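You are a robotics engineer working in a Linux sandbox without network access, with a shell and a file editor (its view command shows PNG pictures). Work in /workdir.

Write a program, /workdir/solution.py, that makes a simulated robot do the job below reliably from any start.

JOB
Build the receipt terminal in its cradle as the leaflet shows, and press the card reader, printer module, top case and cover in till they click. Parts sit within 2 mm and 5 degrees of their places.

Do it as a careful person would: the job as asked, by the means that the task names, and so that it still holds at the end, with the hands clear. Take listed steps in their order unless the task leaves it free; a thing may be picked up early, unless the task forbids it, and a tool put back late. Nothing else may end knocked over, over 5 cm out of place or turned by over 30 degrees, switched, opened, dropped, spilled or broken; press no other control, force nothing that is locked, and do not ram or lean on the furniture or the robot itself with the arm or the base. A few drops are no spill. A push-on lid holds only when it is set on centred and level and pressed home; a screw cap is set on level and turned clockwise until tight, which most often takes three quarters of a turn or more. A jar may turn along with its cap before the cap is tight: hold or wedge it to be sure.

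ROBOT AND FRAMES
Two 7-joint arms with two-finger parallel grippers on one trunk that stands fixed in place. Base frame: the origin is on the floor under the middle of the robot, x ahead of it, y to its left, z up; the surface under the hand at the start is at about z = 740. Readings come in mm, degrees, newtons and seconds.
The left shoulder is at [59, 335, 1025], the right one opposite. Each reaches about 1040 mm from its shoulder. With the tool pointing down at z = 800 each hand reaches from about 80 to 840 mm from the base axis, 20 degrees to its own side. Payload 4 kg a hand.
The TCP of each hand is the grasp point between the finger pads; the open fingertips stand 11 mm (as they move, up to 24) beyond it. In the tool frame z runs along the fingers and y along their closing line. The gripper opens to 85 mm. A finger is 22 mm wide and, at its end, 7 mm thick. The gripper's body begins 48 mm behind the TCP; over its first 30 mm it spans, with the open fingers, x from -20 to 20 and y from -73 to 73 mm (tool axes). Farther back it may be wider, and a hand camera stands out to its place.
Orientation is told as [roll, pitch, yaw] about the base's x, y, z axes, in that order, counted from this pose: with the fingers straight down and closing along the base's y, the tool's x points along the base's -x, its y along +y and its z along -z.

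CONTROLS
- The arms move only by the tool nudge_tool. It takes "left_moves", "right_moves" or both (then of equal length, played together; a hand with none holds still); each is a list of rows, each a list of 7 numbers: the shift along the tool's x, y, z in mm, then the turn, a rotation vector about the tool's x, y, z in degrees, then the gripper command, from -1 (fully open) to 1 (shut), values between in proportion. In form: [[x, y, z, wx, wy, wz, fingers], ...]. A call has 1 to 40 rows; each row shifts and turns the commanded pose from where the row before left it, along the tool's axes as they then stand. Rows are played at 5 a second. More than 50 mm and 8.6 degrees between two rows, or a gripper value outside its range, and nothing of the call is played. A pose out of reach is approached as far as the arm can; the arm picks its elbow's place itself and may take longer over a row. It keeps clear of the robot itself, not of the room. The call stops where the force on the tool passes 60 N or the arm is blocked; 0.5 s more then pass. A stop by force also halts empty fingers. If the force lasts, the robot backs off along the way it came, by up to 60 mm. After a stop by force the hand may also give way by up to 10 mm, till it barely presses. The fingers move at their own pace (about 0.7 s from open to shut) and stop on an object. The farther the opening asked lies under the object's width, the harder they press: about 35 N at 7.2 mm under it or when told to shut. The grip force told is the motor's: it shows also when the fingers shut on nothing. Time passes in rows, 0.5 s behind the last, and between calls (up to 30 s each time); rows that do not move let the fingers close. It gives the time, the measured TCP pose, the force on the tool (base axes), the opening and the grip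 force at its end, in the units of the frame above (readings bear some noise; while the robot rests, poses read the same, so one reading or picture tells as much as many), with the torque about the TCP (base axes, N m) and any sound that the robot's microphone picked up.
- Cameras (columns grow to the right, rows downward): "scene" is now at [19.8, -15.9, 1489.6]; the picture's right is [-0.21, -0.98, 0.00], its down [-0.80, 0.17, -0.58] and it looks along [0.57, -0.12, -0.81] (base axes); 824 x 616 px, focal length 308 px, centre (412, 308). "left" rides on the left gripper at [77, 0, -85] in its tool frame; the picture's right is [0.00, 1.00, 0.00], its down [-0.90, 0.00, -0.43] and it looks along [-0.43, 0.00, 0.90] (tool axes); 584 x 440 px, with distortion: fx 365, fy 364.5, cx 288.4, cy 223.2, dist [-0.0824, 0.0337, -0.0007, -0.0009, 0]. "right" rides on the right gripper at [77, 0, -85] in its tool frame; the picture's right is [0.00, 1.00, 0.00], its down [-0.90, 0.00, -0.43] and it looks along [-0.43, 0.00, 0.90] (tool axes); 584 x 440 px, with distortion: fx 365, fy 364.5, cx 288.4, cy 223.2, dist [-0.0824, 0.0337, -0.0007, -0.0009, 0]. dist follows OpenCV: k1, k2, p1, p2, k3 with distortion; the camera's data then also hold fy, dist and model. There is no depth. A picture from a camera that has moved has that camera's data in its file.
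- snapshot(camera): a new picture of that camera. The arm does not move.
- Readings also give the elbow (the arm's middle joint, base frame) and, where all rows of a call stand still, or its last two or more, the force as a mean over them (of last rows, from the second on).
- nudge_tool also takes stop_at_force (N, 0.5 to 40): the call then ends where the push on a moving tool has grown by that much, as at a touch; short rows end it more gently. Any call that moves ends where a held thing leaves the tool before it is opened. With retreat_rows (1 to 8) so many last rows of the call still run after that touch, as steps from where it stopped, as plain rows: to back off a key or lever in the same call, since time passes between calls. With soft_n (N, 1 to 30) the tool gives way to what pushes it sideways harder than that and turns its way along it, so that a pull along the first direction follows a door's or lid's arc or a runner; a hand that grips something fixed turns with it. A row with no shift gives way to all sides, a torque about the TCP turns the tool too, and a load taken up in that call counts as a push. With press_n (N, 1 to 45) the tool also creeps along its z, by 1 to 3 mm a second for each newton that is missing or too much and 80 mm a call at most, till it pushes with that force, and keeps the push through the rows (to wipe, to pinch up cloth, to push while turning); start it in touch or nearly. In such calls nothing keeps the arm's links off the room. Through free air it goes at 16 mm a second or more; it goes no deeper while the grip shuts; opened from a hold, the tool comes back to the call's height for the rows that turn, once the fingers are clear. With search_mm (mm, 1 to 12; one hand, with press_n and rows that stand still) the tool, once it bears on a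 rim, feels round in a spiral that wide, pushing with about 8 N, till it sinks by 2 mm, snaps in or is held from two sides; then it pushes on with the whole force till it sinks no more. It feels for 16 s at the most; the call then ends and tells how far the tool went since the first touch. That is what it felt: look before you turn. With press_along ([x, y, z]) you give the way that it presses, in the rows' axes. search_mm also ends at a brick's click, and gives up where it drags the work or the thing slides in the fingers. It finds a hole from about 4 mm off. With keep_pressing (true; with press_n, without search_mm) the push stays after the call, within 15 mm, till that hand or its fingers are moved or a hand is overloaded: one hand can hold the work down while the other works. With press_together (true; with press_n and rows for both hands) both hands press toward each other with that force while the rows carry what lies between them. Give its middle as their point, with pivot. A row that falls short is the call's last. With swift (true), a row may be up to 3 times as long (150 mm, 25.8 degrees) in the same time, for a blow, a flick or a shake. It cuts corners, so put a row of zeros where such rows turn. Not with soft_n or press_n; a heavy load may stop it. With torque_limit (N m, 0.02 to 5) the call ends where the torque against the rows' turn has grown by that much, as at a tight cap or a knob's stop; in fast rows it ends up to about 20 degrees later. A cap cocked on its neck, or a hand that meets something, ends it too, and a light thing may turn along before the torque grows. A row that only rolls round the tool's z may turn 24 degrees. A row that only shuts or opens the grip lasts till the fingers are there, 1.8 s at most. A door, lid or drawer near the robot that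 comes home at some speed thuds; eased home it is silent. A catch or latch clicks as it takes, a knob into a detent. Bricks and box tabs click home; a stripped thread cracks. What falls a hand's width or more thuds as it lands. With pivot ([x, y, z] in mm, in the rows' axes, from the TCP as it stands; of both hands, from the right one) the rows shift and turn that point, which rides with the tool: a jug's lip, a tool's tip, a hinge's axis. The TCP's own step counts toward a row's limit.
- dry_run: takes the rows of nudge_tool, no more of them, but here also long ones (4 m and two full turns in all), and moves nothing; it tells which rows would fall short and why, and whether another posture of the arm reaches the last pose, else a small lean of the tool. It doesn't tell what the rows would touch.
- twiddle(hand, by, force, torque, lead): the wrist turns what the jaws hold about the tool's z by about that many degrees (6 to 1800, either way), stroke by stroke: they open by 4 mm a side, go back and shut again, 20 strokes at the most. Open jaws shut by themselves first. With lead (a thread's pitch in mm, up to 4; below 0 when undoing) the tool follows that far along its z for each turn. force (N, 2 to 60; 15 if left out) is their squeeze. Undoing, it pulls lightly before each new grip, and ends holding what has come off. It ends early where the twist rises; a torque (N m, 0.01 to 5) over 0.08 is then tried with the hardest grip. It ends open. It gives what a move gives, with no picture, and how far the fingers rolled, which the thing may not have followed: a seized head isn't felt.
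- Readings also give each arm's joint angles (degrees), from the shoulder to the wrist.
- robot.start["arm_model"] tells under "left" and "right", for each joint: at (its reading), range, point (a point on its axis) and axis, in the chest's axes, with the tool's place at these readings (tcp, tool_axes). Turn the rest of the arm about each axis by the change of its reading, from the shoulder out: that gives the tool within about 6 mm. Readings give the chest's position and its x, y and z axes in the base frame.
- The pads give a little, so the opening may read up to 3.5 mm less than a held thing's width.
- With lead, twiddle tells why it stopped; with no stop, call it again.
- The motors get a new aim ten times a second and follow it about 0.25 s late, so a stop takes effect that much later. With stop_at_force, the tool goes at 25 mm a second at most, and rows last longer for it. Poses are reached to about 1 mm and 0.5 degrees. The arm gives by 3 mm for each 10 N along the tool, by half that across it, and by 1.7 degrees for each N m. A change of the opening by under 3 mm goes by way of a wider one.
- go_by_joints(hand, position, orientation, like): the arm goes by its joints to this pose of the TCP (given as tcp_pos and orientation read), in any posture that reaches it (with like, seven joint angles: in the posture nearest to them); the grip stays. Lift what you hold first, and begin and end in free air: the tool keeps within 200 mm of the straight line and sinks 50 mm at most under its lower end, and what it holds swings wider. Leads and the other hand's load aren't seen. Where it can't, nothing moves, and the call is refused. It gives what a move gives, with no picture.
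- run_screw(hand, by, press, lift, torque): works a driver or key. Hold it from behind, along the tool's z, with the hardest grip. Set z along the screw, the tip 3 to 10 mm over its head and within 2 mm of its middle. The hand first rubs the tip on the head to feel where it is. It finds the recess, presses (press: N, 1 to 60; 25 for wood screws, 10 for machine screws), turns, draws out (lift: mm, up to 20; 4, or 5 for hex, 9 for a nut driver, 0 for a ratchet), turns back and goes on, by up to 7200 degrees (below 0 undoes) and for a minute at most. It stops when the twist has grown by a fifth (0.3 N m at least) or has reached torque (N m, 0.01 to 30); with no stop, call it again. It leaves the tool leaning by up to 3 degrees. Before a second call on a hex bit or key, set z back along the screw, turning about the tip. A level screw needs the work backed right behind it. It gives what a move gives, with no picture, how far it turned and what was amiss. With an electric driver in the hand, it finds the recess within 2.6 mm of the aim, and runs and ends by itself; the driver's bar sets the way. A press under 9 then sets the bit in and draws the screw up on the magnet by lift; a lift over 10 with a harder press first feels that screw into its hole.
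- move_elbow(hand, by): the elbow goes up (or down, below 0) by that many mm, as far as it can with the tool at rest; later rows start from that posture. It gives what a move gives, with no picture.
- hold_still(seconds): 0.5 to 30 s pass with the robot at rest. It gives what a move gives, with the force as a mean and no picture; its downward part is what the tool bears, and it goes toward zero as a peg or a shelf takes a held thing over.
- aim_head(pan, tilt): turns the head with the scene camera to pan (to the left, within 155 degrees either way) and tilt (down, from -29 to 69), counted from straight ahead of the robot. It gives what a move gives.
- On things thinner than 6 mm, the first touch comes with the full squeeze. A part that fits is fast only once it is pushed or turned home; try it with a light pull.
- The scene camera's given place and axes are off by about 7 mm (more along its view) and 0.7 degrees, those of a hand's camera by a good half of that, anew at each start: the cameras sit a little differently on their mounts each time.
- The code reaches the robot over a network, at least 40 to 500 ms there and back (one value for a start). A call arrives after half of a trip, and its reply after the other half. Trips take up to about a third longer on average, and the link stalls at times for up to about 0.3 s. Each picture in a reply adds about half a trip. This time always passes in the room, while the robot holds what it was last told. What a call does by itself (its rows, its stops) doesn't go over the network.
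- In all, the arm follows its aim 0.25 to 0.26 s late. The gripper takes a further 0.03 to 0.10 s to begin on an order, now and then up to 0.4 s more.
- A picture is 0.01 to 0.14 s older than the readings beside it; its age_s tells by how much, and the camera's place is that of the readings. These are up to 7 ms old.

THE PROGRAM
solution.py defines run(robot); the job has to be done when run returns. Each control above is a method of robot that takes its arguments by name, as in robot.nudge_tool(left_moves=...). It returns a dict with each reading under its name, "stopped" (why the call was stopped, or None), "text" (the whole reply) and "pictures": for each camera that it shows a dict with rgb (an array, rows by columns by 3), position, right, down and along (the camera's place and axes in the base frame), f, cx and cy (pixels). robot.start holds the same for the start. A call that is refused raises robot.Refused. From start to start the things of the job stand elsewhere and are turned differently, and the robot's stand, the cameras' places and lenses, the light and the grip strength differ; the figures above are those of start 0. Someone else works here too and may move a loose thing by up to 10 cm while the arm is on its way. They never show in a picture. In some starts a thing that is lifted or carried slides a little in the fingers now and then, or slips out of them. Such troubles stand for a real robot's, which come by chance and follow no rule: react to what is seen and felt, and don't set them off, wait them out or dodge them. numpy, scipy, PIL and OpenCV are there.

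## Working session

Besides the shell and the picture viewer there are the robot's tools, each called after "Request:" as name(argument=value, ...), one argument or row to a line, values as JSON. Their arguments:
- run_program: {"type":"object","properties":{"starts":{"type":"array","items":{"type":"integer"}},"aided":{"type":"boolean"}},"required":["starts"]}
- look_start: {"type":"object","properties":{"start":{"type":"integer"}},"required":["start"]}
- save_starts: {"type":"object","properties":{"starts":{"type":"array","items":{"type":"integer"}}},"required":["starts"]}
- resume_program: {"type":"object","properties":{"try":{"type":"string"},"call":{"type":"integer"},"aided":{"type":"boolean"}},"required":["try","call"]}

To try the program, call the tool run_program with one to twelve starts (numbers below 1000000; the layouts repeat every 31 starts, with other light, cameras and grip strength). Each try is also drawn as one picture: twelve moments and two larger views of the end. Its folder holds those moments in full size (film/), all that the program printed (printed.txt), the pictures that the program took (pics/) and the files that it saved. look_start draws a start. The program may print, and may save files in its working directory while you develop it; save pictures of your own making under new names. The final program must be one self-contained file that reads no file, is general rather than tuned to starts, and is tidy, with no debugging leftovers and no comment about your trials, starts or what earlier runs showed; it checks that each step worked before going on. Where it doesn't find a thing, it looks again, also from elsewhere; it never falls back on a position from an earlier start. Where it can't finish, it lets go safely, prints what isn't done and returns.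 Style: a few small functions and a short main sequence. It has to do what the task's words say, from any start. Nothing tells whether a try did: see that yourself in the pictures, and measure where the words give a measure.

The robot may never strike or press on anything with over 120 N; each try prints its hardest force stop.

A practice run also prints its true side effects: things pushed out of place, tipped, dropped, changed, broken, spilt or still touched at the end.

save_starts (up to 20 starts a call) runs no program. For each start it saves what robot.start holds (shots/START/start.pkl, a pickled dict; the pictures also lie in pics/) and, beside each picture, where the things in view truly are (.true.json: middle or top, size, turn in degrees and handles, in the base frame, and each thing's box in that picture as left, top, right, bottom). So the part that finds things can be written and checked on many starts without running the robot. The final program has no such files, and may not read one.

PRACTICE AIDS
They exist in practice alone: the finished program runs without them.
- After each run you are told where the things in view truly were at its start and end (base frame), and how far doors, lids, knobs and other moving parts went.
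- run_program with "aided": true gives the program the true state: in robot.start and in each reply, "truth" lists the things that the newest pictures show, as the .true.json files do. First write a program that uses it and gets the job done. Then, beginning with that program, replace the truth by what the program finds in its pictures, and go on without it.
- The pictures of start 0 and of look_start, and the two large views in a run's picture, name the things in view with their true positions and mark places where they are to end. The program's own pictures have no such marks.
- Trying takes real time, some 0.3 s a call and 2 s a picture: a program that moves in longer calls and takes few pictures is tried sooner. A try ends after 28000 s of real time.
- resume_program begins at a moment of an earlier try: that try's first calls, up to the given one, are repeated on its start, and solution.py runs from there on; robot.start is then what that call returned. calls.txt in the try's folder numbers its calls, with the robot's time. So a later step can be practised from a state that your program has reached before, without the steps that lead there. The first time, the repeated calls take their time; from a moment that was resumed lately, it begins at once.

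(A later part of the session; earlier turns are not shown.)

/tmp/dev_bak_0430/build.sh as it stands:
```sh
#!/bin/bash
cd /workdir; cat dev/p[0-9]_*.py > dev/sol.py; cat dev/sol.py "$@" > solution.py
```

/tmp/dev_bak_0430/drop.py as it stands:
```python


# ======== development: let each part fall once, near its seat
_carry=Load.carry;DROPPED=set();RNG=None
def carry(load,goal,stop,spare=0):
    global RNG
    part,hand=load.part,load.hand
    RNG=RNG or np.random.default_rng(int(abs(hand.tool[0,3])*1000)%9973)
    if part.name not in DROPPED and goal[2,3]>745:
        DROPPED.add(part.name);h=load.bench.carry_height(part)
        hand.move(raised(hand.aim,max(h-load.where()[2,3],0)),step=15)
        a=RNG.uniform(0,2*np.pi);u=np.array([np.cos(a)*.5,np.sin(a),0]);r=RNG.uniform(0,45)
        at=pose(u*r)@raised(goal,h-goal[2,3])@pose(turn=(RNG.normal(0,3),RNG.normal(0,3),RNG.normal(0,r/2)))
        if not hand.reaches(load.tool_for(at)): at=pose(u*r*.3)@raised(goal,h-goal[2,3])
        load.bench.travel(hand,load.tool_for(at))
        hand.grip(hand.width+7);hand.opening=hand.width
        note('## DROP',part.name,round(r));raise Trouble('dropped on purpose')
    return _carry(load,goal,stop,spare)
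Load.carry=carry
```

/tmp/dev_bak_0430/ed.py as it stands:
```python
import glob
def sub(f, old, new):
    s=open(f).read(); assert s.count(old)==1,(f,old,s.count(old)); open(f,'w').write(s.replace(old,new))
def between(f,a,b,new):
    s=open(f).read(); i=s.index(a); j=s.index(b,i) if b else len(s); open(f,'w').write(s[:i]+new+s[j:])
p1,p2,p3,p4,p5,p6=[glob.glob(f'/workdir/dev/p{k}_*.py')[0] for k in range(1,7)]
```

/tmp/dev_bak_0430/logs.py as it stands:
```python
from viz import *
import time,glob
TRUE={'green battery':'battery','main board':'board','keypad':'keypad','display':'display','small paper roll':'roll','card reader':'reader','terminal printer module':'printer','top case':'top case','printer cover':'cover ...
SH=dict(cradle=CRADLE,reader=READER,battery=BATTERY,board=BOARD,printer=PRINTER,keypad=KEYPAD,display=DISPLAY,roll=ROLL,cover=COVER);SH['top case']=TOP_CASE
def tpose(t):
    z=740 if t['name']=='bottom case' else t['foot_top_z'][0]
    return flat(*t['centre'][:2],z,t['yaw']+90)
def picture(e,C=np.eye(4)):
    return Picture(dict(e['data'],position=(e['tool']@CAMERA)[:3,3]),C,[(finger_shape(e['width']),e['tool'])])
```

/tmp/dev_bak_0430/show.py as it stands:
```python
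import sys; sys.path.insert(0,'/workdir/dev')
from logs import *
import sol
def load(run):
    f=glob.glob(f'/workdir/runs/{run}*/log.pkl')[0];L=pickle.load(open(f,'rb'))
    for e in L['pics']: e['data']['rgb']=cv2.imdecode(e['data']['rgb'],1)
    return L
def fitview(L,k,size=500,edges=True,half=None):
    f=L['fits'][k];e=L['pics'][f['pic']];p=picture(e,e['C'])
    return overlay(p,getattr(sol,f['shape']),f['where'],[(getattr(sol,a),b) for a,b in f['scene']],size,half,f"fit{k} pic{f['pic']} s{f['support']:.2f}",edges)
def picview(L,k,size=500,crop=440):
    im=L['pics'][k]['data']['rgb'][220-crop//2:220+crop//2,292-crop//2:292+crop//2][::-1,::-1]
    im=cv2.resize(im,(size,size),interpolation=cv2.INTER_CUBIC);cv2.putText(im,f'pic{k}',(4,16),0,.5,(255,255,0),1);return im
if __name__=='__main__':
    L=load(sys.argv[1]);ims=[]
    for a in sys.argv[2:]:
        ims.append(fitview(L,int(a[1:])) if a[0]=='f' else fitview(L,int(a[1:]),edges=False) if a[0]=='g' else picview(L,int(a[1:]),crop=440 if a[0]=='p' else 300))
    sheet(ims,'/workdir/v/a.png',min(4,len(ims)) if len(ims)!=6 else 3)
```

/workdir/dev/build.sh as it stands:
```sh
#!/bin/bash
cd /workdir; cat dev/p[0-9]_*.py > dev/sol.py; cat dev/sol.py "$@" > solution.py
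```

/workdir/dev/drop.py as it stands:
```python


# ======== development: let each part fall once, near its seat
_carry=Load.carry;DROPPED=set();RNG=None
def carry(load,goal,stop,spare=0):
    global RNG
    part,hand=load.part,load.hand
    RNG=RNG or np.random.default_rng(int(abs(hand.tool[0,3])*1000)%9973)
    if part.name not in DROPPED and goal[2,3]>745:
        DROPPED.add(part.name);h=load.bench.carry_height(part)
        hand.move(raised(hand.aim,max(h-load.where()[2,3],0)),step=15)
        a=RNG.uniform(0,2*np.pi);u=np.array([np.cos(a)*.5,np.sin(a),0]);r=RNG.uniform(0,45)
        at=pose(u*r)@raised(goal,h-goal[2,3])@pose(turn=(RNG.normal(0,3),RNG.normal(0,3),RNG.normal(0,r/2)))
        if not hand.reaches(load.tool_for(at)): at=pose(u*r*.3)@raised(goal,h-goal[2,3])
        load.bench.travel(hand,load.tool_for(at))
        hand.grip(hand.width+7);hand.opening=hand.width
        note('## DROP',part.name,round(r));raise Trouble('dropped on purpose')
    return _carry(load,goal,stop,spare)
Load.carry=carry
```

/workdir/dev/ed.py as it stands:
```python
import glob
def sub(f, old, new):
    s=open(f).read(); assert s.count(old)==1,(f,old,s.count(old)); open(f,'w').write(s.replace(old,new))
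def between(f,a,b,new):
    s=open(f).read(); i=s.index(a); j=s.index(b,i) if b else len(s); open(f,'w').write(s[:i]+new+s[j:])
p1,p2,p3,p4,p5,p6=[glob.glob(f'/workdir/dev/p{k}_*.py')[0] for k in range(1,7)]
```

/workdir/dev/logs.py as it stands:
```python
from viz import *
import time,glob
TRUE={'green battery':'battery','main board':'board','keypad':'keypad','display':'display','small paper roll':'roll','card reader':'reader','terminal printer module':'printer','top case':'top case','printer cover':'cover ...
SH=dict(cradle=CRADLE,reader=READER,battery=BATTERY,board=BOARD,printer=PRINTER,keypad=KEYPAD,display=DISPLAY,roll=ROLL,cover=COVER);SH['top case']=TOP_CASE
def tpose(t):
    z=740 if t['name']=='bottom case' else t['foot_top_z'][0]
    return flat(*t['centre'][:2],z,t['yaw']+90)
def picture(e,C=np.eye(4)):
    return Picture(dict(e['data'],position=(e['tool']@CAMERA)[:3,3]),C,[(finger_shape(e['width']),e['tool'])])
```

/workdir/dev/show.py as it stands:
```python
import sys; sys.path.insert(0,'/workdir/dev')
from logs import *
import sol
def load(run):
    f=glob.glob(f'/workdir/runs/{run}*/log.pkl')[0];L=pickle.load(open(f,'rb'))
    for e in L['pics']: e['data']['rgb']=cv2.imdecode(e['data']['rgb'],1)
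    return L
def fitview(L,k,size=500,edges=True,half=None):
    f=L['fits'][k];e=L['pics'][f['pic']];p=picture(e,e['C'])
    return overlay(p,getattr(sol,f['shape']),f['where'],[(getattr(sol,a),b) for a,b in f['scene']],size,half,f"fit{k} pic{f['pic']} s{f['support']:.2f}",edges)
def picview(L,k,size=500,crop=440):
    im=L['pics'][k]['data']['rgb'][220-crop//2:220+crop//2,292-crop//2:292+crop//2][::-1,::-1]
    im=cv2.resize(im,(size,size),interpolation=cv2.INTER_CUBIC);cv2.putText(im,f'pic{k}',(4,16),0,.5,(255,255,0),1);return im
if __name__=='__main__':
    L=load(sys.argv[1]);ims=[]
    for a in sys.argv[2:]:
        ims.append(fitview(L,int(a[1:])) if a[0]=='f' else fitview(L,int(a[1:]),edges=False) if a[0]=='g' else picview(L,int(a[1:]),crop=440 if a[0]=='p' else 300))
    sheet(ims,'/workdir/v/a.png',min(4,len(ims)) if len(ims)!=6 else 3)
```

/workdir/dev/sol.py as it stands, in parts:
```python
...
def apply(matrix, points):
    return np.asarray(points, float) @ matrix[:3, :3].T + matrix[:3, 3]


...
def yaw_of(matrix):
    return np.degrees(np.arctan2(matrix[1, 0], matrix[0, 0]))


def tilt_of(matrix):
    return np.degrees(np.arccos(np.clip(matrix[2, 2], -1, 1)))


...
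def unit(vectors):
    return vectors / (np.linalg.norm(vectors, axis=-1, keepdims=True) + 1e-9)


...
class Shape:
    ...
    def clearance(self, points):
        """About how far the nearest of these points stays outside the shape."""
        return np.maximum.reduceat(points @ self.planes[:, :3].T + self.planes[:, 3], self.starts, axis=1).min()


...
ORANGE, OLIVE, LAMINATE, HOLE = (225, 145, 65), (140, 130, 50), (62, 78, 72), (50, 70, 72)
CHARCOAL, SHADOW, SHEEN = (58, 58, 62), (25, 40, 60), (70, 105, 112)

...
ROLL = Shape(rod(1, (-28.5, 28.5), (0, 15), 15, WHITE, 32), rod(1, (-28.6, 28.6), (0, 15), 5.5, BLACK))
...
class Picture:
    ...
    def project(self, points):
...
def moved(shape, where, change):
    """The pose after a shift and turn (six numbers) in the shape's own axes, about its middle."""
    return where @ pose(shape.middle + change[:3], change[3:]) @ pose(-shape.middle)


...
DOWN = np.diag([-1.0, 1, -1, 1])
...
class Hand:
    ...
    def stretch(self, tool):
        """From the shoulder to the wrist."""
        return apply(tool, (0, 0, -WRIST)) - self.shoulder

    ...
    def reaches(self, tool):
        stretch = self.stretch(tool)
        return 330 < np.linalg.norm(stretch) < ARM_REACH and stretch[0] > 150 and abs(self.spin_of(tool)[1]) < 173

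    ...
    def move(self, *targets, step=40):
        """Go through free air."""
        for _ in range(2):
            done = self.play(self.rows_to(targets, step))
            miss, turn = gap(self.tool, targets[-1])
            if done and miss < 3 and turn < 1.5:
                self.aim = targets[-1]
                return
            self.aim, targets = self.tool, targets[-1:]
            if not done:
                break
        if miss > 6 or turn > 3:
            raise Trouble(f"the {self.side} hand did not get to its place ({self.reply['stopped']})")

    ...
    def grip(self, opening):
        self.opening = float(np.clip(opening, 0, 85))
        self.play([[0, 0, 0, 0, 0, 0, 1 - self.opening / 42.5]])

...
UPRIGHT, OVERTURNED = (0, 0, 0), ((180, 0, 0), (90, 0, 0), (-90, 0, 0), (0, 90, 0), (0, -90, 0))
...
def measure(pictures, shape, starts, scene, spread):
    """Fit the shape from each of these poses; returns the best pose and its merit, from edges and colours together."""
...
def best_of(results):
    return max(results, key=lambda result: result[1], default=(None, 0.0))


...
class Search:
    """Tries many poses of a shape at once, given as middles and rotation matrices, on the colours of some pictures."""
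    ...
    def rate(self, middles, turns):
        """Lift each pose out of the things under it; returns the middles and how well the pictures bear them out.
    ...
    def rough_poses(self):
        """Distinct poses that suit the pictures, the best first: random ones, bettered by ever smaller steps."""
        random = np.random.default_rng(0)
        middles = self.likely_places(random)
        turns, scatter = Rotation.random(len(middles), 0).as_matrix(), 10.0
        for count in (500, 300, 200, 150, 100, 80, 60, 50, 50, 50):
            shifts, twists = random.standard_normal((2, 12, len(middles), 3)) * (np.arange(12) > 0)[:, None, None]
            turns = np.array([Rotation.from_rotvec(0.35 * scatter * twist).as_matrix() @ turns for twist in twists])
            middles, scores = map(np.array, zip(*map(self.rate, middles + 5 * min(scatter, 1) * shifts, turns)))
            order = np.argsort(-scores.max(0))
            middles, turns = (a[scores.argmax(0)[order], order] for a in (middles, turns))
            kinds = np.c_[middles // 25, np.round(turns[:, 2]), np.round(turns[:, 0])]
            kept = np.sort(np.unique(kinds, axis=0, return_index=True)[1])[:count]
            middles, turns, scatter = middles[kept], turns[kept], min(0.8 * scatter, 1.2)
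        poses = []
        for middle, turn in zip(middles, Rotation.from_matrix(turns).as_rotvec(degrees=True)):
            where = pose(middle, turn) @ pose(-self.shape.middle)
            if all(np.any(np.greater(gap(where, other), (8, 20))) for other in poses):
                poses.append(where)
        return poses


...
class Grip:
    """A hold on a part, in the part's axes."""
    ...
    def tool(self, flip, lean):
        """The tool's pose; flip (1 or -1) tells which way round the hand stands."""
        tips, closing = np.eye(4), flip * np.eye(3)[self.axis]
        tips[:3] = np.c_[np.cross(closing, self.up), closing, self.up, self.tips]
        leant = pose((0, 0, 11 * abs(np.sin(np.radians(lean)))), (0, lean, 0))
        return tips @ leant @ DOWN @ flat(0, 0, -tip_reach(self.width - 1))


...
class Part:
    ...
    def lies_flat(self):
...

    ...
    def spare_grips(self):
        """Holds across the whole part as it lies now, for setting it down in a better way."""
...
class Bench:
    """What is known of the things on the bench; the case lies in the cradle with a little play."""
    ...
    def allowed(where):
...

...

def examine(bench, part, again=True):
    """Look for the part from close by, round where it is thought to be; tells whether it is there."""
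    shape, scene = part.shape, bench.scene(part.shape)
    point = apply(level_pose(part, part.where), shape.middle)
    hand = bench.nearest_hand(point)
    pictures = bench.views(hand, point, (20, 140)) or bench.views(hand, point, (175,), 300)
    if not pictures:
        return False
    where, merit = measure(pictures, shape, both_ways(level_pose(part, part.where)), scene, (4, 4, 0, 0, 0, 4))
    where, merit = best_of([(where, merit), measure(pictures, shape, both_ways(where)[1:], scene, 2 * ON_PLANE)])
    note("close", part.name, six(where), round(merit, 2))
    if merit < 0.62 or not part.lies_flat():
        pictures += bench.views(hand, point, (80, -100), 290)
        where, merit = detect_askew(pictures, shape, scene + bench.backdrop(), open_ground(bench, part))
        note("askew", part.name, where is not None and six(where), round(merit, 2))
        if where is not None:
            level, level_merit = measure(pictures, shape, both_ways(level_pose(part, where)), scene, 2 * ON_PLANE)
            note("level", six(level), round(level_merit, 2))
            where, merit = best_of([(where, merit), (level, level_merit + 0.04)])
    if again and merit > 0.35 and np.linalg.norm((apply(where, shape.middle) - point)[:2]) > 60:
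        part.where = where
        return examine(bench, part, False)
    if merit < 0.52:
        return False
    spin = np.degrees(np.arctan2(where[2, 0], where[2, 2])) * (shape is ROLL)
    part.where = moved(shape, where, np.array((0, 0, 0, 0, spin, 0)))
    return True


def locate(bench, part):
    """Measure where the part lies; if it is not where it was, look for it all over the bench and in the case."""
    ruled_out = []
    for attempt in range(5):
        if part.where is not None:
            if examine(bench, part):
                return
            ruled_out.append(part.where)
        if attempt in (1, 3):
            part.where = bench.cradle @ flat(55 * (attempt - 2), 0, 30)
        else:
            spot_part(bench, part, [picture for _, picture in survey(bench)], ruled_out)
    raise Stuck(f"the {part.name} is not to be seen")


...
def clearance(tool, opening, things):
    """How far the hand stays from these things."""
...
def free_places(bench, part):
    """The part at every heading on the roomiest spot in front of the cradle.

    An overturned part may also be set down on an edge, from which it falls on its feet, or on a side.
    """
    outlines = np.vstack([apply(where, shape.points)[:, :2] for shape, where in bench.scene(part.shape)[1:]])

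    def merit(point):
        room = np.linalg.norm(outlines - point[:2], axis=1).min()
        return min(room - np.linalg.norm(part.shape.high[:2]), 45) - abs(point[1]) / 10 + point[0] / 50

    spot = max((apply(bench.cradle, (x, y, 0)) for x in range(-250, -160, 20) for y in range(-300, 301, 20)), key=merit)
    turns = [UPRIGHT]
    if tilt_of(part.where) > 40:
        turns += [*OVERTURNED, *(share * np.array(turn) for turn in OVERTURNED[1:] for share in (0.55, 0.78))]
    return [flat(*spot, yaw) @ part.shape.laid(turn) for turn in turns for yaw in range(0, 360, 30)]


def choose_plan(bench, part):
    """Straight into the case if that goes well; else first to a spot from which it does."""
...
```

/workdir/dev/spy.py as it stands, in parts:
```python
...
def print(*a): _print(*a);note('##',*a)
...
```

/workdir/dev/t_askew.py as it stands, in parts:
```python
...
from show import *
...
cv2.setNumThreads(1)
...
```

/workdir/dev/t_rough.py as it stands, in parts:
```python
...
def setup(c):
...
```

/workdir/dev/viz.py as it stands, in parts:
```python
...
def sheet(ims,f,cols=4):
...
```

```bash
cd /workdir && PYTHONPATH=dev python - <<'P'
from ed import *
between(p4,'    results, spread = [], (3, 3, 3, 7, 7, 7)',None,'''    results, spread, random = [], (3, 3, 3, 7, 7, 7), np.random.default_rng(0)
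    for start in [where for where in Search(pictures, shape, scene).rough_poses() if allowed(where)][:24]:
        results.append(measure(pictures, shape, [start], scene, spread))
        if len(results) > 3 and best_of(results)[1] > 0.72:
            break
    for _ in range(2 * bool(results)):
        where, merit = best_of(results)
        changes = [np.r_[0, 0, 0, flip] for flip in (UPRIGHT, *180 * np.eye(3))]
        changes += [*random.normal(0, 1.5 * np.array(spread), (6, 6))] * int(merit < 0.72)
        results.append(measure(pictures, shape, [moved(shape, where, change) for change in changes], scene, spread))
    return best_of(results)
''')
P
bash dev/build.sh dev/spy.py; time python dev/t_askew.py 29.75:0 30.80:0 30.76:1 30.78:0 30.82:0 15.9:0 15.6:0 14.11:1; grep -n "not in the fingers" -B14 -A8 runs/030_start75/trace.txt | cut -c1-200 | head -60
```

```text
14.11:1 BATTE vis4 28s m 0.70 d 0.5 up [ 0.06 -0.98  0.17]
15.6:0 READE vis4 34s m 0.67 d 1.0 up [-0.74  0.15  0.66]
15.9:0 READE vis4 36s m 0.60 d 0.9 up [-0.12  0.13 -0.98]
29.75:0 READE vis1 33s m 0.46 d 13.3 up [-0.02 -0.13 -0.99]
30.80:0 READE vis1 32s m 0.51 d 0.3 up [ 0.01  0.01 -1.  ]
30.76:1 READE vis1 31s m 0.64 d 3.0 up [ 0.12  0.41 -0.91]
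30.78:0 READE vis1 35s m 0.62 d 1.7 up [ 0.01 -0.26 -0.96]
30.82:0 READE vis1 35s m 0.62 d 0.1 up [-0.09 -0.13 -0.99]
291-   fit 57 pic 56 BOARD [-0.35  0.12  0.    0.    0.   -0.69] s 0.28
292-level [ 626.49 -107.12  754.      0.      0.     87.  ] 0.45
293-## plan main board right 25 Grip [ 0.   0.  -0.7] 1 [19. -2.  0.] [ 0. -0.  0.] [394.68 140.15 740.     0.     0.     0.  ]
294-254 r 4 626.6 -116.6 862.3 | -0.2 -19.4 85.3 F -1.1 0.0 -1.0 w 80.4  
295-256 pic 60 right [ 627.5 -116.5  862.9] F [-0.16, 0.31, 0.02]
296-   fit 58 pic 60 BOARD [ 0.19 -0.12 -1.03  0.07  0.27  0.02] s 0.89
297-257 r 3 625.4 -126.6 817.9 | -0.2 -19.4 85.9 F -0.4 -0.1 -1.2 w 66.6  
298-258 r 17 stop_a=6 626.8 -116.0 787.3 | -0.2 -19.3 85.9 F -0.2 -0.6 0.7 w 66.6  
299-259 r 1 626.8 -116.1 787.7 | -0.2 -19.3 85.9 F 0.6 -0.1 -0.5 w 56.0  
300-261 pic 61 right [ 626.8 -116.1  787.7] F [0.19, -0.23, 0.05]
301-   fit 59 pic 61 BOARD [0.18 0.31 0.48 0.12 0.03 0.06] s 0.7
302-   fit 60 pic 61 BOARD [-0.02  0.01  0.04  0.01  0.04 -0.03] s 0.69
303-262 r 5 626.9 -116.7 848.6 | -0.2 -19.3 85.9 F 0.8 0.0 0.0 w 56.0  
304-263 r 35 394.3 141.0 827.4 | -0.3 -0.6 0.1 F 0.8 -0.3 -0.5 w 49.4  
305:## Starting again: the main board is not in the fingers.
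306-266 r 3 394.1 140.8 827.3 | -0.2 -0.5 -0.1 F -0.1 -0.1 -0.1 w 49.4 stopped in row 1 (right hand): the held thing left the tool; the commanded pose is now the measured one 
307-## Starting again: the right hand did not get to its place (stopped in row 1 (right hand): the held thing left the tool; the commanded pose is now the measured one).
308-269 r 3 393.6 140.1 850.3 | -0.2 -0.6 -0.1 F 0.4 0.6 0.4 w 49.4  
309-270 r 16 400.3 -439.8 963.5 | -0.1 0.0 -39.9 F -0.4 0.3 0.4 w 49.4  
310-271 r 1 400.0 -439.6 958.3 | -0.1 0.1 -40.0 F 1.8 -0.4 -0.6 w 49.4  
311-272 l 11 406.5 124.2 869.8 | -0.3 -0.2 125.1 F 0.2 0.4 0.3 w 85.5  
312-274 pic 62 left [406.2 125.  870. ] F [0.01, -0.37, -0.1]
313-275 l 16 375.9 140.6 871.9 | 0.1 0.0 4.9 F -0.2 1.0 0.1 w 85.5  
real	2m14.829s
user	4m6.768s
sys	0m16.210s
```

```bash
cd /workdir && cat > /tmp/e.py <<'P'
import sys; sys.path.insert(0,'/workdir/dev')
from t_rough import *
ims=[]
for c in C:
  if c['name'] in('29.75:0',):
    P,sh,scene=setup(c);S=Search(P,sh,scene);W=c['W']
    sc=lambda W:S.rate(apply(W,sh.middle)[None],W[None,:3,:3])[1][0]
    print(apply(W,sh.middle).round(),W[2,:3].round(2),round(yaw_of(W)),sc(W))
    for r in S.rough_poses()[:24]:
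        w,m=measure(P,sh,[r],scene,(3,3,3,7,7,7))
        print(apply(r,sh.middle).round(),r[2,:3].round(2),round(yaw_of(r)),round(sc(r)),'->',apply(w,sh.middle).round(),round(yaw_of(w)),round(m,2))
    for p,cl,d in S.views:
        m=(p.project(c['t'])/2).astype(int);w=np.s_[max(m[1]-50,0):m[1]+50,max(m[0]-50,0):m[0]+50]
        for a in (p.rgb[::2,::2],np.dstack([128+50*cl[3]]*3)):
            ims.append(cv2.resize(a[w].clip(0,255).astype(np.uint8),(300,300)))
sheet(ims,'/workdir/v/a.png',4)
P
python /tmp/e.py
```

```text
[573. -40. 759.] [-0.01 -0.16 -0.99] -96 1150.1172175667723
[567. -38. 756.] [ 0.02  0.02 -1.  ] 116 1074 -> [572. -33. 758.] 115 0.25
[565. -36. 756.] [ 0.07 -0.02 -1.  ] 42 1069 -> [563. -41. 752.] 38 0.31
[561. -38. 759.] [ 0.26  0.06 -0.96] -68 983 -> [561. -41. 762.] -89 0.43
[566. -35. 763.] [ 0.51  0.01 -0.86] 15 684 -> [566. -42. 758.] 12 0.3
[569. -39. 764.] [ 0.5   0.13 -0.86] -167 656 -> [563. -38. 759.] -179 -0.03
[467. -18. 760.] [ 0.07 -0.12 -0.99] 144 518 -> [465. -22. 757.] 147 -0.03
[466. -19. 760.] [-0.27  0.   -0.96] -40 339 -> [464. -21. 751.] -36 -0.03
[564. -23. 764.] [ 0.45  0.19 -0.87] -159 326 -> [556. -20. 767.] -176 0.17
[570. -30. 770.] [ 0.66  0.4  -0.64] 129 267 -> [570. -25. 768.] 117 -0.03
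[468. -18. 765.] [ 0.06  0.24 -0.97] 12 176 -> [465. -18. 762.] 15 -0.03
[470. -21. 763.] [ 0.58  0.15 -0.8 ] 166 170 -> [466. -23. 760.] 144 -0.03
[570. -47. 766.] [ 0.86 -0.13 -0.5 ] 24 167 -> [569. -51. 765.] 22 -0.03
[468. -14. 769.] [ 0.08  0.63 -0.77] 55 128 -> [463. -16. 771.] 59 -0.03
[468. -15. 770.] [-0.19  0.55 -0.82] -37 119 -> [468. -18. 769.] -33 -0.03
[568. -34. 770.] [ 0.09  0.83 -0.56] -123 116 -> [568. -25. 773.] -119 -0.03
[466. -13. 773.] [-0.02  0.85 -0.52] 42 87 -> [465. -15. 772.] 47 -0.03
[469. -24. 770.] [-0.02 -0.66 -0.75] -59 65 -> [467. -22. 770.] -52 -0.03
[467. -21. 772.] [ 0.55  0.58 -0.6 ] -179 63 -> [465. -24. 767.] 157 -0.03
[466. -19. 772.] [ 0.34 -0.65 -0.68] -126 62 -> [465. -20. 771.] -123 -0.03
[465. -20. 772.] [ 0.48 -0.55 -0.68] -95 56 -> [465. -18. 774.] -96 -0.03
[462. -24. 770.] [ 0.57  0.41 -0.71] 119 15 -> [464. -25. 766.] 123 -0.03
[465. -25. 766.] [-0.    0.49 -0.87] 115 2 -> [462. -21. 763.] 114 -0.03
[467. -18. 772.] [ 0.63 -0.46 -0.63] 122 1 -> [467. -20. 765.] 116 -0.03
[473. -22. 773.] [ 0.23 -0.78 -0.58] -36 -7 -> [468. -19. 773.] -38 -0.03
```

View /workdir/v/a.png

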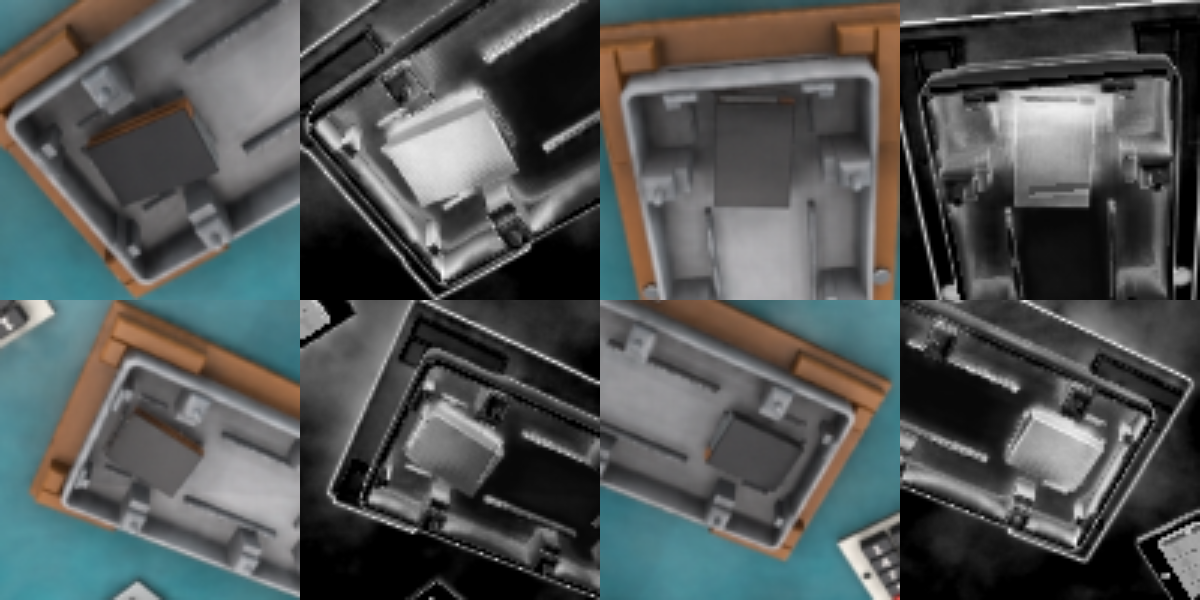

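```bash
cd /workdir && PYTHONPATH=dev python - <<'P'
from ed import *
sub(p4,'''            kept = np.sort(np.unique(kinds, axis=0, return_index=True)[1])[:count]
''','''            kept = np.union1d(np.sort(np.unique(kinds, axis=0, return_index=True)[1])[:count // 2], np.arange(count))
''')
sub(p4,'for count in (500, 300, 200, 150, 100, 80, 60, 50, 50, 50):','for count in (400, 250, 150, 120, 100, 80, 60, 50, 40, 40):')
sub(p1,'CHARCOAL, SHADOW, SHEEN = (58, 58, 62)','CHARCOAL, SHADOW, SHEEN = (66, 66, 69)')
sub(p3,'''            if not done:
                break
        if miss > 6''','''            if not done and "left the tool" not in self.reply["stopped"]:
                break
        if miss > 6''')
P
bash dev/build.sh dev/spy.py; time python dev/t_askew.py
```

```text
14.11:0 READE vis4 22s m 0.85 d 0.6 up [0.01 0.01 1.  ]
14.11:1 BATTE vis4 30s m 0.70 d 0.5 up [ 0.05 -0.99  0.14]
14.6:0 READE vis4 22s m 0.82 d 0.9 up [0.01 0.   1.  ]
15.11:0 READE vis4 33s m 0.80 d 1.2 up [-0.34  0.92 -0.21]
15.18:0 READE vis4 32s m 0.88 d 1.0 up [0.1  0.2  0.97]
15.18:1 BATTE vis4 24s m 0.84 d 0.8 up [-0.12  0.01  0.99]
15.18:3 BOARD vis4 32s m 0.73 d 1.0 up [ 0.05 -0.    1.  ]
15.18:6 PRINT vis4 46s m 0.74 d 1.7 up [0.37 0.63 0.69]
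15.18:7 KEYPA vis4 36s m 0.83 d 0.7 up [ 0.01 -0.1   0.99]
15.18:8 DISPL vis4 34s m 0.90 d 0.4 up [-0.01 -0.    1.  ]
15.18:10 DISPL vis3 36s m 0.92 d 0.2 up [-0.    0.01  1.  ]
15.6:0 READE vis4 49s m 0.67 d 1.0 up [-0.74  0.16  0.66]
15.6:1 BATTE vis4 40s m 0.82 d 0.7 up [-0.12 -0.01  0.99]
15.6:2 BOARD vis4 46s m 0.78 d 1.1 up [-0.01  0.26  0.97]
15.6:3 PRINT vis4 55s m 0.75 d 0.7 up [-0.2   0.    0.98]
15.6:4 KEYPA vis4 39s m 0.82 d 0.1 up [0.04 0.08 1.  ]
15.6:5 DISPL vis4 22s m 0.85 d 0.8 up [-0.01 -0.    1.  ]
15.6:6 DISPL vis4 40s m 0.82 d 0.9 up [0.01 0.1  1.  ]
15.6:9 TOP_C vis4 65s m 0.82 d 0.4 up [0.01 0.16 0.99]
15.6:11 ROLL vis4 36s m 0.90 d 0.8 up [-0.86 -0.51 -0.09]
15.9:0 READE vis4 45s m 0.61 d 0.8 up [-0.12  0.12 -0.99]
22.69:0 PRINT vis3 22s m 0.75 d 0.7 up [-0.01  0.    1.  ]
29.75:0 READE vis1 57s m 0.66 d 0.2 up [-0.02 -0.17 -0.99]
30.75:8 DISPL vis1 34s m 0.73 d 0.9 up [ 0.   -0.74  0.67]
30.76:2 READE vis1 23s m 0.83 d 0.7 up [ 0.    1.   -0.01]
30.78:1 READE vis1 33s m 0.75 d 1.0 up [1.   0.   0.01]
30.80:0 READE vis1 44s m 0.52 d 0.4 up [ 0.01  0.01 -1.  ]
30.76:1 READE vis1 59s m 0.64 d 3.0 up [ 0.12  0.41 -0.91]
30.78:0 READE vis1 46s m 0.64 d 0.1 up [-0.   -0.28 -0.96]
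Still running in the background as job /tmp/bash_jobs.1000/ea53d6846ebd (pid 9970).
```

```bash
cd /workdir && sleep 45; tail -5 /tmp/bash_jobs.1000/ea53d6846ebd/stdout; uptime; cat > dev/t_plan.py <<'P'
import sys; sys.path.insert(0,'/workdir/dev')
from show import *
class R:
    start={f'{s}_{k}':v for s in('left','right') for k,v in {'orientation':[0,0,0],'tcp_pos':[400,0,1000],'grip_width':85,'joint angles':[0]*7}.items()}
def bench_of(L,k,where=None):
    a=L['askew'][k];b=Bench(R);sc=dict(a['scene']);b.cradle,b.case=sc['NEST'],sc['CASE'];b.fixtures=[(getattr(sol,n),sc[n]) for n in('BOARD_REST','ROLL_REST') if n in sc]
    names={id(v):k for k,v in vars(sol).items() if isinstance(v,Shape)}
    for p in b.parts:
        p.where=sc.get(names[id(p.shape)])
        if names[id(p.shape)]==a['shape']: part=p;p.where=a['where'] if where is None else where
    if part.shape is ROLL: part.where=moved(ROLL,part.where,np.array((0,0,0,0,np.degrees(np.arctan2(part.where[2,0],part.where[2,2])),0)))
    return b,part
def tell(b,part,name=''):
    t=time.time();p=choose_plan(b,part)
    if p.cost==np.inf: print(name,'none');return p
    T=part.where@p.tool
    print(name,part.name[:6],'up',part.where[2,:3].round(2),'cost',round(p.cost),p.hand.side,np.round(p.grip.tips,1),p.grip.axis,'lean',round(tilt_of(T@DOWN)),round(tilt_of(p.goal@p.tool@DOWN)),'room %.1f'%clearance(T,min(p.grip.width+6,85),b.scene(part.shape)[1:]),'goal up',p.goal[2,:3].round(2),'%.0fs'%(time.time()-t),flush=True);return p
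if __name__=='__main__':
    for a in sys.argv[1:]:
        run,ks=a.split(':');L=load(run)
        for k in ks.split(','): tell(*bench_of(L,int(k)),run[-2:]+':'+k)
P
python dev/t_plan.py 030_start82:8,9,10,11,12,16,0,1 030_start75:8 030_start78:0 030_start76:1
```

```text
30.80:0 READE vis1 44s m 0.52 d 0.4 up [ 0.01  0.01 -1.  ]
30.76:1 READE vis1 59s m 0.64 d 3.0 up [ 0.12  0.41 -0.91]
30.78:0 READE vis1 46s m 0.64 d 0.1 up [-0.   -0.28 -0.96]
30.82:0 READE vis1 45s m 0.63 d 0.1 up [-0.09 -0.13 -0.99]
30.82:1 READE vis1 23s m 0.75 d 0.0 up [-1. -0.  0.]
 05:23:58 up 12:14,  0 users,  load average: 0.78, 1.64, 1.77
82:8 paper  up [-0.   -0.53  0.85] cost 286 right [ 0  0 20] 1 lean 39 24 room -3.8 goal up [0. 0. 1.] 28s
82:9 paper  up [-0.   -0.53  0.85] cost 293 right [ 0  0 20] 1 lean 39 24 room -4.0 goal up [0. 0. 1.] 27s
82:10 paper  up [0.   0.51 0.86] cost 264 right [-7.5  0.  12.5] 1 lean 31 8 room -3.4 goal up [0. 0. 1.] 28s
82:11 paper  up [0.   0.51 0.86] cost 241 right [ 0  0 20] 1 lean 38 24 room -2.9 goal up [0. 0. 1.] 28s
82:12 paper  up [-0.    0.51  0.86] cost 246 right [-7.5  0.  12.5] 1 lean 31 8 room -3.0 goal up [0. 0. 1.] 28s
82:16 paper  up [-0.   -0.51  0.86] cost 250 right [ 0  0 20] 1 lean 38 24 room -3.1 goal up [0. 0. 1.] 28s
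82:0 card r up [-0.08 -0.14 -0.99] cost 261 left [0.  0.  7.5] 1 lean 38 48 room -0.9 goal up [-1.  0.  0.] 14s
82:1 card r up [-1. -0.  0.] cost 87 left [6. 0. 5.] 1 lean 15 25 room 31.2 goal up [-0.76  0.    0.65] 21s
75:8 displa up [-0.85 -0.04  0.53] cost 107 right [-5.  0. -1.] 1 lean 38 21 room 0.5 goal up [0. 0. 1.] 10s
78:0 card r up [-0.   -0.28 -0.96] cost 265 left [7.  0.  7.5] 1 lean 40 53 room -0.7 goal up [1. 0. 0.] 15s
76:1 card r up [ 0.13  0.36 -0.92] cost 238 right [-0.  -1.   7.5] 0 lean 31 39 room -0.5 goal up [0. 1. 0.] 12s
```

```bash
cd /workdir && python dev/show.py 030_start82 q164 q165 q166 q167 && grep -n "plan paper roll" -A12 runs/030_start82/trace.txt | cut -c1-170 | sed -n 14,45p
```

```text
--
985:## plan paper roll right 286 Grip [ 0  0 20] 1 [ 33. -21.   0.] [ 0. 24. -0.] [484.7   -9.92 740.     0.     0.     0.  ]
986-802 l 14 401.2 444.5 962.6 | -0.2 0.0 -109.1 F -1.0 -0.4 -0.7 w 85.1  
987-803 l 1 399.9 437.7 958.9 | -0.3 0.0 -109.2 F -0.8 -0.9 0.3 w 85.1  
988-804 r 19 763.3 -5.9 901.9 | -34.4 20.1 173.9 F -0.4 0.2 0.3 w 80.9  
989-805 r 1 763.9 0.3 904.6 | -34.3 20.1 174.0 F 0.2 0.7 0.8 w 80.9  
990-807 pic 168 right [763.9   0.2 904.7] F [0.14, -0.07, 0.05]
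991-   fit 232 pic 168 ROLL [ 0.09  0.26  0.61 -0.22 -0.   -0.14] s 0.91
992-808 r 4 768.5 -21.8 837.3 | -34.4 20.1 173.9 F -0.1 -0.7 1.4 w 66.8  
993-809 r 18 stop_a=6 768.0 -5.5 811.0 | -34.2 20.3 173.8 F -1.0 -2.4 1.2 w 67.2 FORCE 
994-## Starting again: the fingers met something at the paper roll.
995-812 r 4 766.7 -6.2 848.5 | -34.3 20.2 173.8 F 0.2 -0.9 -0.6 w 67.0  
996-813 r 16 399.9 -438.9 958.1 | -0.1 0.1 -179.7 F 1.3 0.3 0.3 w 67.0  
997-814 l 16 751.8 11.1 871.5 | -6.8 13.4 129.7 F 0.6 0.8 0.1 w 85.1  
--
1015:## plan paper roll right 307 Grip [ 7.5  0.  12.5] 1 [33. -4.  0.] [ 0.  8. -0.] [484.7   -9.92 740.     0.     0.     0.  ]
1016-827 l 14 397.5 441.9 956.7 | 0.2 -0.2 -109.5 F 1.2 0.3 -0.9 w 85.1  
1017-828 l 1 401.3 438.0 961.3 | -0.3 -0.3 -109.5 F -0.6 -0.3 0.1 w 85.1  
1018-829 r 24 761.0 2.4 895.6 | 32.5 -6.2 3.5 F 0.7 -0.4 -0.5 w 82.2  
1019-831 pic 173 right [761.    2.3 896.1] F [0.28, -0.21, 0.02]
1020-   fit 238 pic 173 ROLL [ 0.1   0.55  0.61 -0.22 -0.    0.29] s 0.93
1021-832 r 4 765.3 -20.6 836.9 | 32.6 -6.3 3.7 F 1.0 -0.6 0.0 w 68.1  
1022-833 r 22 stop_a=6 761.8 -4.6 809.2 | 32.3 -6.3 3.7 F -0.1 -1.7 -0.6 w 68.4 FORCE 
1023-## Starting again: the fingers met something at the paper roll.
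1024-836 r 5 762.3 -3.6 850.8 | 32.4 -6.4 3.7 F 0.8 -0.5 0.8 w 68.1  pop
1025-837 r 16 402.8 -440.2 959.4 | 0.0 -0.1 -39.9 F -0.4 0.1 0.0 w 68.1  
1026-838 l 16 667.3 -0.7 910.0 | -1.4 2.7 126.5 F 0.7 1.0 -0.4 w 85.1  
1027-840 pic 174 left [667.   -1.6 910.4] F [-0.04, 0.26, 0.15]
--
1073:## plan paper roll right 274 Grip [-7.5  0.  12.5] 1 [31. -5.  0.] [ 0. -8.  0.] [484.7   -9.92 740.     0.     0.     0.  ]
1074-872 l 14 397.1 438.5 962.5 | 0.1 0.1 -109.4 F 1.0 -0.3 0.2 w 85.0  
1075-873 l 1 400.8 439.9 959.2 | -0.1 0.1 -109.9 F 0.0 -0.6 0.3 w 85.0  
```

View /workdir/v/a.png

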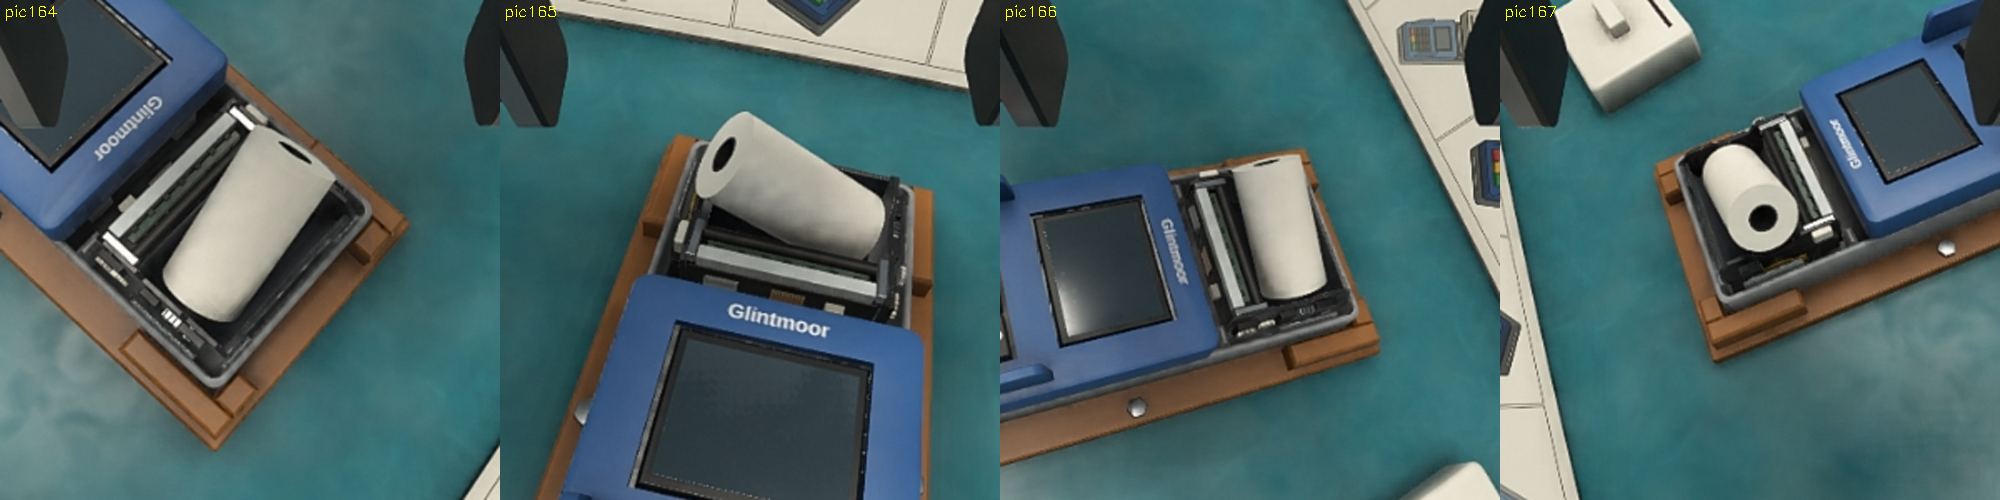

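```bash
cd /workdir && PYTHONPATH=dev python - <<'P'
from ed import *
between(p5,'        for axis in np.flatnonzero((shape.size < 80)','def parts_list','''        for axis in np.flatnonzero((shape.size < 80) & (np.abs(vertical) < 0.75)):
            up = unit(vertical * (np.arange(3) != axis))
            length = max(np.diag(shape.size)[np.arange(3) != axis], key=np.linalg.norm)
            for shift, depth in itertools.product((0, -0.3, 0.3), (6, 2.7)):
                tips = (shape.middle if axis == 2 else waist) + shift * length - depth * up
                yield Grip(tuple(np.round(2 * tips) / 2), axis, shape.size[axis], 45, 12 + 24 * abs(shift) - depth, up)


''')
P
bash dev/build.sh dev/spy.py; python dev/t_plan.py 030_start82:8,10,12,0,1 030_start75:8 030_start78:0 030_start76:1
```

```text
82:8 paper  up [-0.   -0.53  0.85] cost 286 right [ 0  0 20] 1 lean 39 24 room -3.8 goal up [0. 0. 1.] 29s
82:10 paper  up [0.   0.51 0.86] cost 267 right [ 0  0 20] 1 lean 38 24 room -3.5 goal up [0. 0. 1.] 28s
82:12 paper  up [-0.    0.51  0.86] cost 251 right [ 0  0 20] 1 lean 38 24 room -3.2 goal up [0. 0. 1.] 27s
82:0 card r up [-0.08 -0.14 -0.99] cost 261 left [0.  0.  7.5] 1 lean 38 48 room -0.9 goal up [-1.  0.  0.] 14s
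82:1 card r up [-1. -0.  0.] cost 87 left [6. 0. 5.] 1 lean 15 25 room 31.2 goal up [-0.76  0.    0.65] 19s
75:8 displa up [-0.85 -0.04  0.53] cost 59 right [-14.5   0.    1. ] 1 lean 30 28 room 2.7 goal up [0. 0. 1.] 10s
78:0 card r up [-0.   -0.28 -0.96] cost 267 left [8.5 0.  7.5] 1 lean 40 53 room -0.7 goal up [1. 0. 0.] 13s
76:1 card r up [ 0.13  0.36 -0.92] cost 238 right [-0.  -1.   7.5] 0 lean 31 39 room -0.5 goal up [0. 1. 0.] 12s
```

```bash
cd /workdir && cat > /tmp/e.py <<'P'
import sys; sys.path.insert(0,'/workdir/dev')
from t_plan import *
b,part=bench_of(load('030_start82'),8);things=b.scene(part.shape)[1:]
print(b.cradle[:3,3])
for g in part.spare_grips():
  if g.axis==0:
    for hand in b.hands:
      for flip in (1,-1):
        o=[]
        for lean in (-45,-30,-15,0,15,30,45):
            T=part.where@g.tool(flip,lean);o.append('%s%4.1f/%3.0f'%('R' if hand.reaches(T) else '-',clearance(T,36,things),np.linalg.norm(hand.stretch(T))))
        if g.tips[1]!=0 and g.tips[2]>12: print(np.array(g.tips),hand.side[0],flip,*o)
P
python /tmp/e.py
```

```text
[694.67017798  10.35525011 740.        ]
[ 0.   1.5 12.5] l 1 - 0.2/925 - 0.3/880 - 0.1/832 --1.8/785 --2.1/743 R-1.9/709 R-1.7/687
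[ 0.   1.5 12.5] l -1 R-1.7/687 R-1.9/709 --2.1/743 --1.8/785 - 0.1/832 - 0.3/880 - 0.2/925
[ 0.   1.5 12.5] r 1 - 0.2/750 - 0.3/756 - 0.1/773 --1.8/797 --2.1/828 --1.9/862 --1.7/896
[ 0.   1.5 12.5] r -1 --1.7/896 --1.9/862 --2.1/828 --1.8/797 - 0.1/773 - 0.3/756 - 0.2/750
[  0.  -15.5  12.5] l 1 - 5.0/916 - 4.9/871 - 4.2/825 - 3.4/779 - 3.9/738 R 4.3/705 R 5.1/683
[  0.  -15.5  12.5] l -1 R 5.1/683 R 4.3/705 - 3.9/738 - 3.4/779 - 4.2/825 - 4.9/871 - 5.0/916
[  0.  -15.5  12.5] r 1 - 5.0/750 - 4.9/759 - 4.2/777 - 3.4/803 - 3.9/835 - 4.3/870 - 5.1/904
[  0.  -15.5  12.5] r -1 - 5.1/904 - 4.3/870 - 3.9/835 - 3.4/803 - 4.2/777 - 4.9/759 - 5.0/750
[ 0.  18.5 12.5] l 1 --7.4/936 --5.5/889 --5.1/840 --6.4/792 --6.8/748 R-7.2/713 R-7.1/691
[ 0.  18.5 12.5] l -1 R-7.1/691 R-7.2/713 --6.8/748 --6.4/792 --5.7/840 --5.5/889 --7.4/936
[ 0.  18.5 12.5] r 1 --7.4/750 --5.5/754 --5.1/769 --6.4/792 --6.8/821 --7.2/854 --7.1/889
[ 0.  18.5 12.5] r -1 --7.1/889 --7.2/854 --6.8/821 --6.4/792 --5.7/769 --5.5/754 --7.4/750
```

```bash
cd /workdir && PYTHONPATH=dev python - <<'P'
from ed import *
sub(p5,'''    turns = [UPRIGHT]
''','''    turns = [UPRIGHT, tilt_of(part.where) * unit(np.cross(part.where[2, :3], (0, 0, 1)))][:2 - part.lies_flat()]
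''')
sub(p5,'''    An overturned part may also be set down on an edge, from which it falls on its feet, or on a side.
''','''    A part that leans may be set down as it is; an overturned one also on a side, or on an edge to fall on its feet.
''')
sub(p5,'def examine(bench, part, again=True):','def examine(bench, part, enough, again=True):')
sub(p5,'return examine(bench, part, False)','return examine(bench, part, enough, False)')
sub(p5,'if merit < 0.52:','if merit < enough:')
sub(p5,'if examine(bench, part):','if examine(bench, part, 0.52 - 0.025 * attempt):')
sub(p5,'''tells whether it is there."""''','''tells if its merit there is enough."""''')
P
bash dev/build.sh dev/spy.py; python dev/t_plan.py 030_start82:8,10,12,0,1,3,4,5,6,7 030_start75:8,1,2 030_start78:0 030_start76:1
```

```text
82:8 paper  up [-0.   -0.53  0.85] cost 100 left [  0.  -15.5  12.5] 0 lean 30 30 room 4.3 goal up [-0.   -0.53  0.85] 29s
82:10 paper  up [0.   0.51 0.86] cost 113 left [ 0.  16.  12.5] 0 lean 38 38 room 3.5 goal up [0.   0.51 0.86] 28s
82:12 paper  up [-0.    0.51  0.86] cost 115 left [ 0.  16.  12.5] 0 lean 38 38 room 3.3 goal up [-0.    0.51  0.86] 29s
82:0 card r up [-0.08 -0.14 -0.99] cost 261 left [0.  0.  7.5] 1 lean 38 48 room -0.9 goal up [-1.  0.  0.] 15s
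82:1 card r up [-1. -0.  0.] cost 87 left [6. 0. 5.] 1 lean 15 25 room 31.2 goal up [-0.76  0.    0.65] 21s
82:3 main b up [-0.01  0.25  0.97] cost 45 left [ 0.  0. -1.] 1 lean 21 15 room 2.8 goal up [0. 0. 1.] 4s
82:4 printe up [ 0.39 -0.29  0.88] cost 44 left [ 1.5  0.  23. ] 1 lean 18 16 room 4.1 goal up [0. 0. 1.] 10s
82:5 keypad up [ 0.58 -0.    0.81] cost 16 left [0.  0.  5.5] 0 lean 36 0 room 4.7 goal up [0. 0. 1.] 1s
82:6 displa up [-0.2   0.06  0.98] cost 53 right [ 0.5  0.  -0. ] 1 lean 8 8 room 3.9 goal up [-0.2   0.06  0.98] 7s
82:7 top ca up [-0.    0.59  0.81] cost 16 right [-7  0 18] 1 lean 36 0 room 7.5 goal up [0. 0. 1.] 1s
75:8 displa up [-0.85 -0.04  0.53] cost 59 right [-14.5   0.    1. ] 1 lean 30 28 room 2.7 goal up [0. 0. 1.] 9s
75:1 batter up [0.07 0.23 0.97] cost 36 right [ 0.  11.   6.5] 0 lean 23 9 room 4.5 goal up [0. 0. 1.] 8s
75:2 main b up [ 0.33 -0.01  0.94] cost 25 right [ 0.   0.  -0.7] 1 lean 19 0 room 8.1 goal up [0. 0. 1.] 1s
78:0 card r up [-0.   -0.28 -0.96] cost 267 left [8.5 0.  7.5] 1 lean 40 53 room -0.7 goal up [1. 0. 0.] 14s
76:1 card r up [ 0.13  0.36 -0.92] cost 238 right [-0.  -1.   7.5] 0 lean 31 39 room -0.5 goal up [0. 1. 0.] 12s
```

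```bash
cd /workdir && bash dev/build.sh dev/spy.py dev/drop.py
```

```text
(no output)
```

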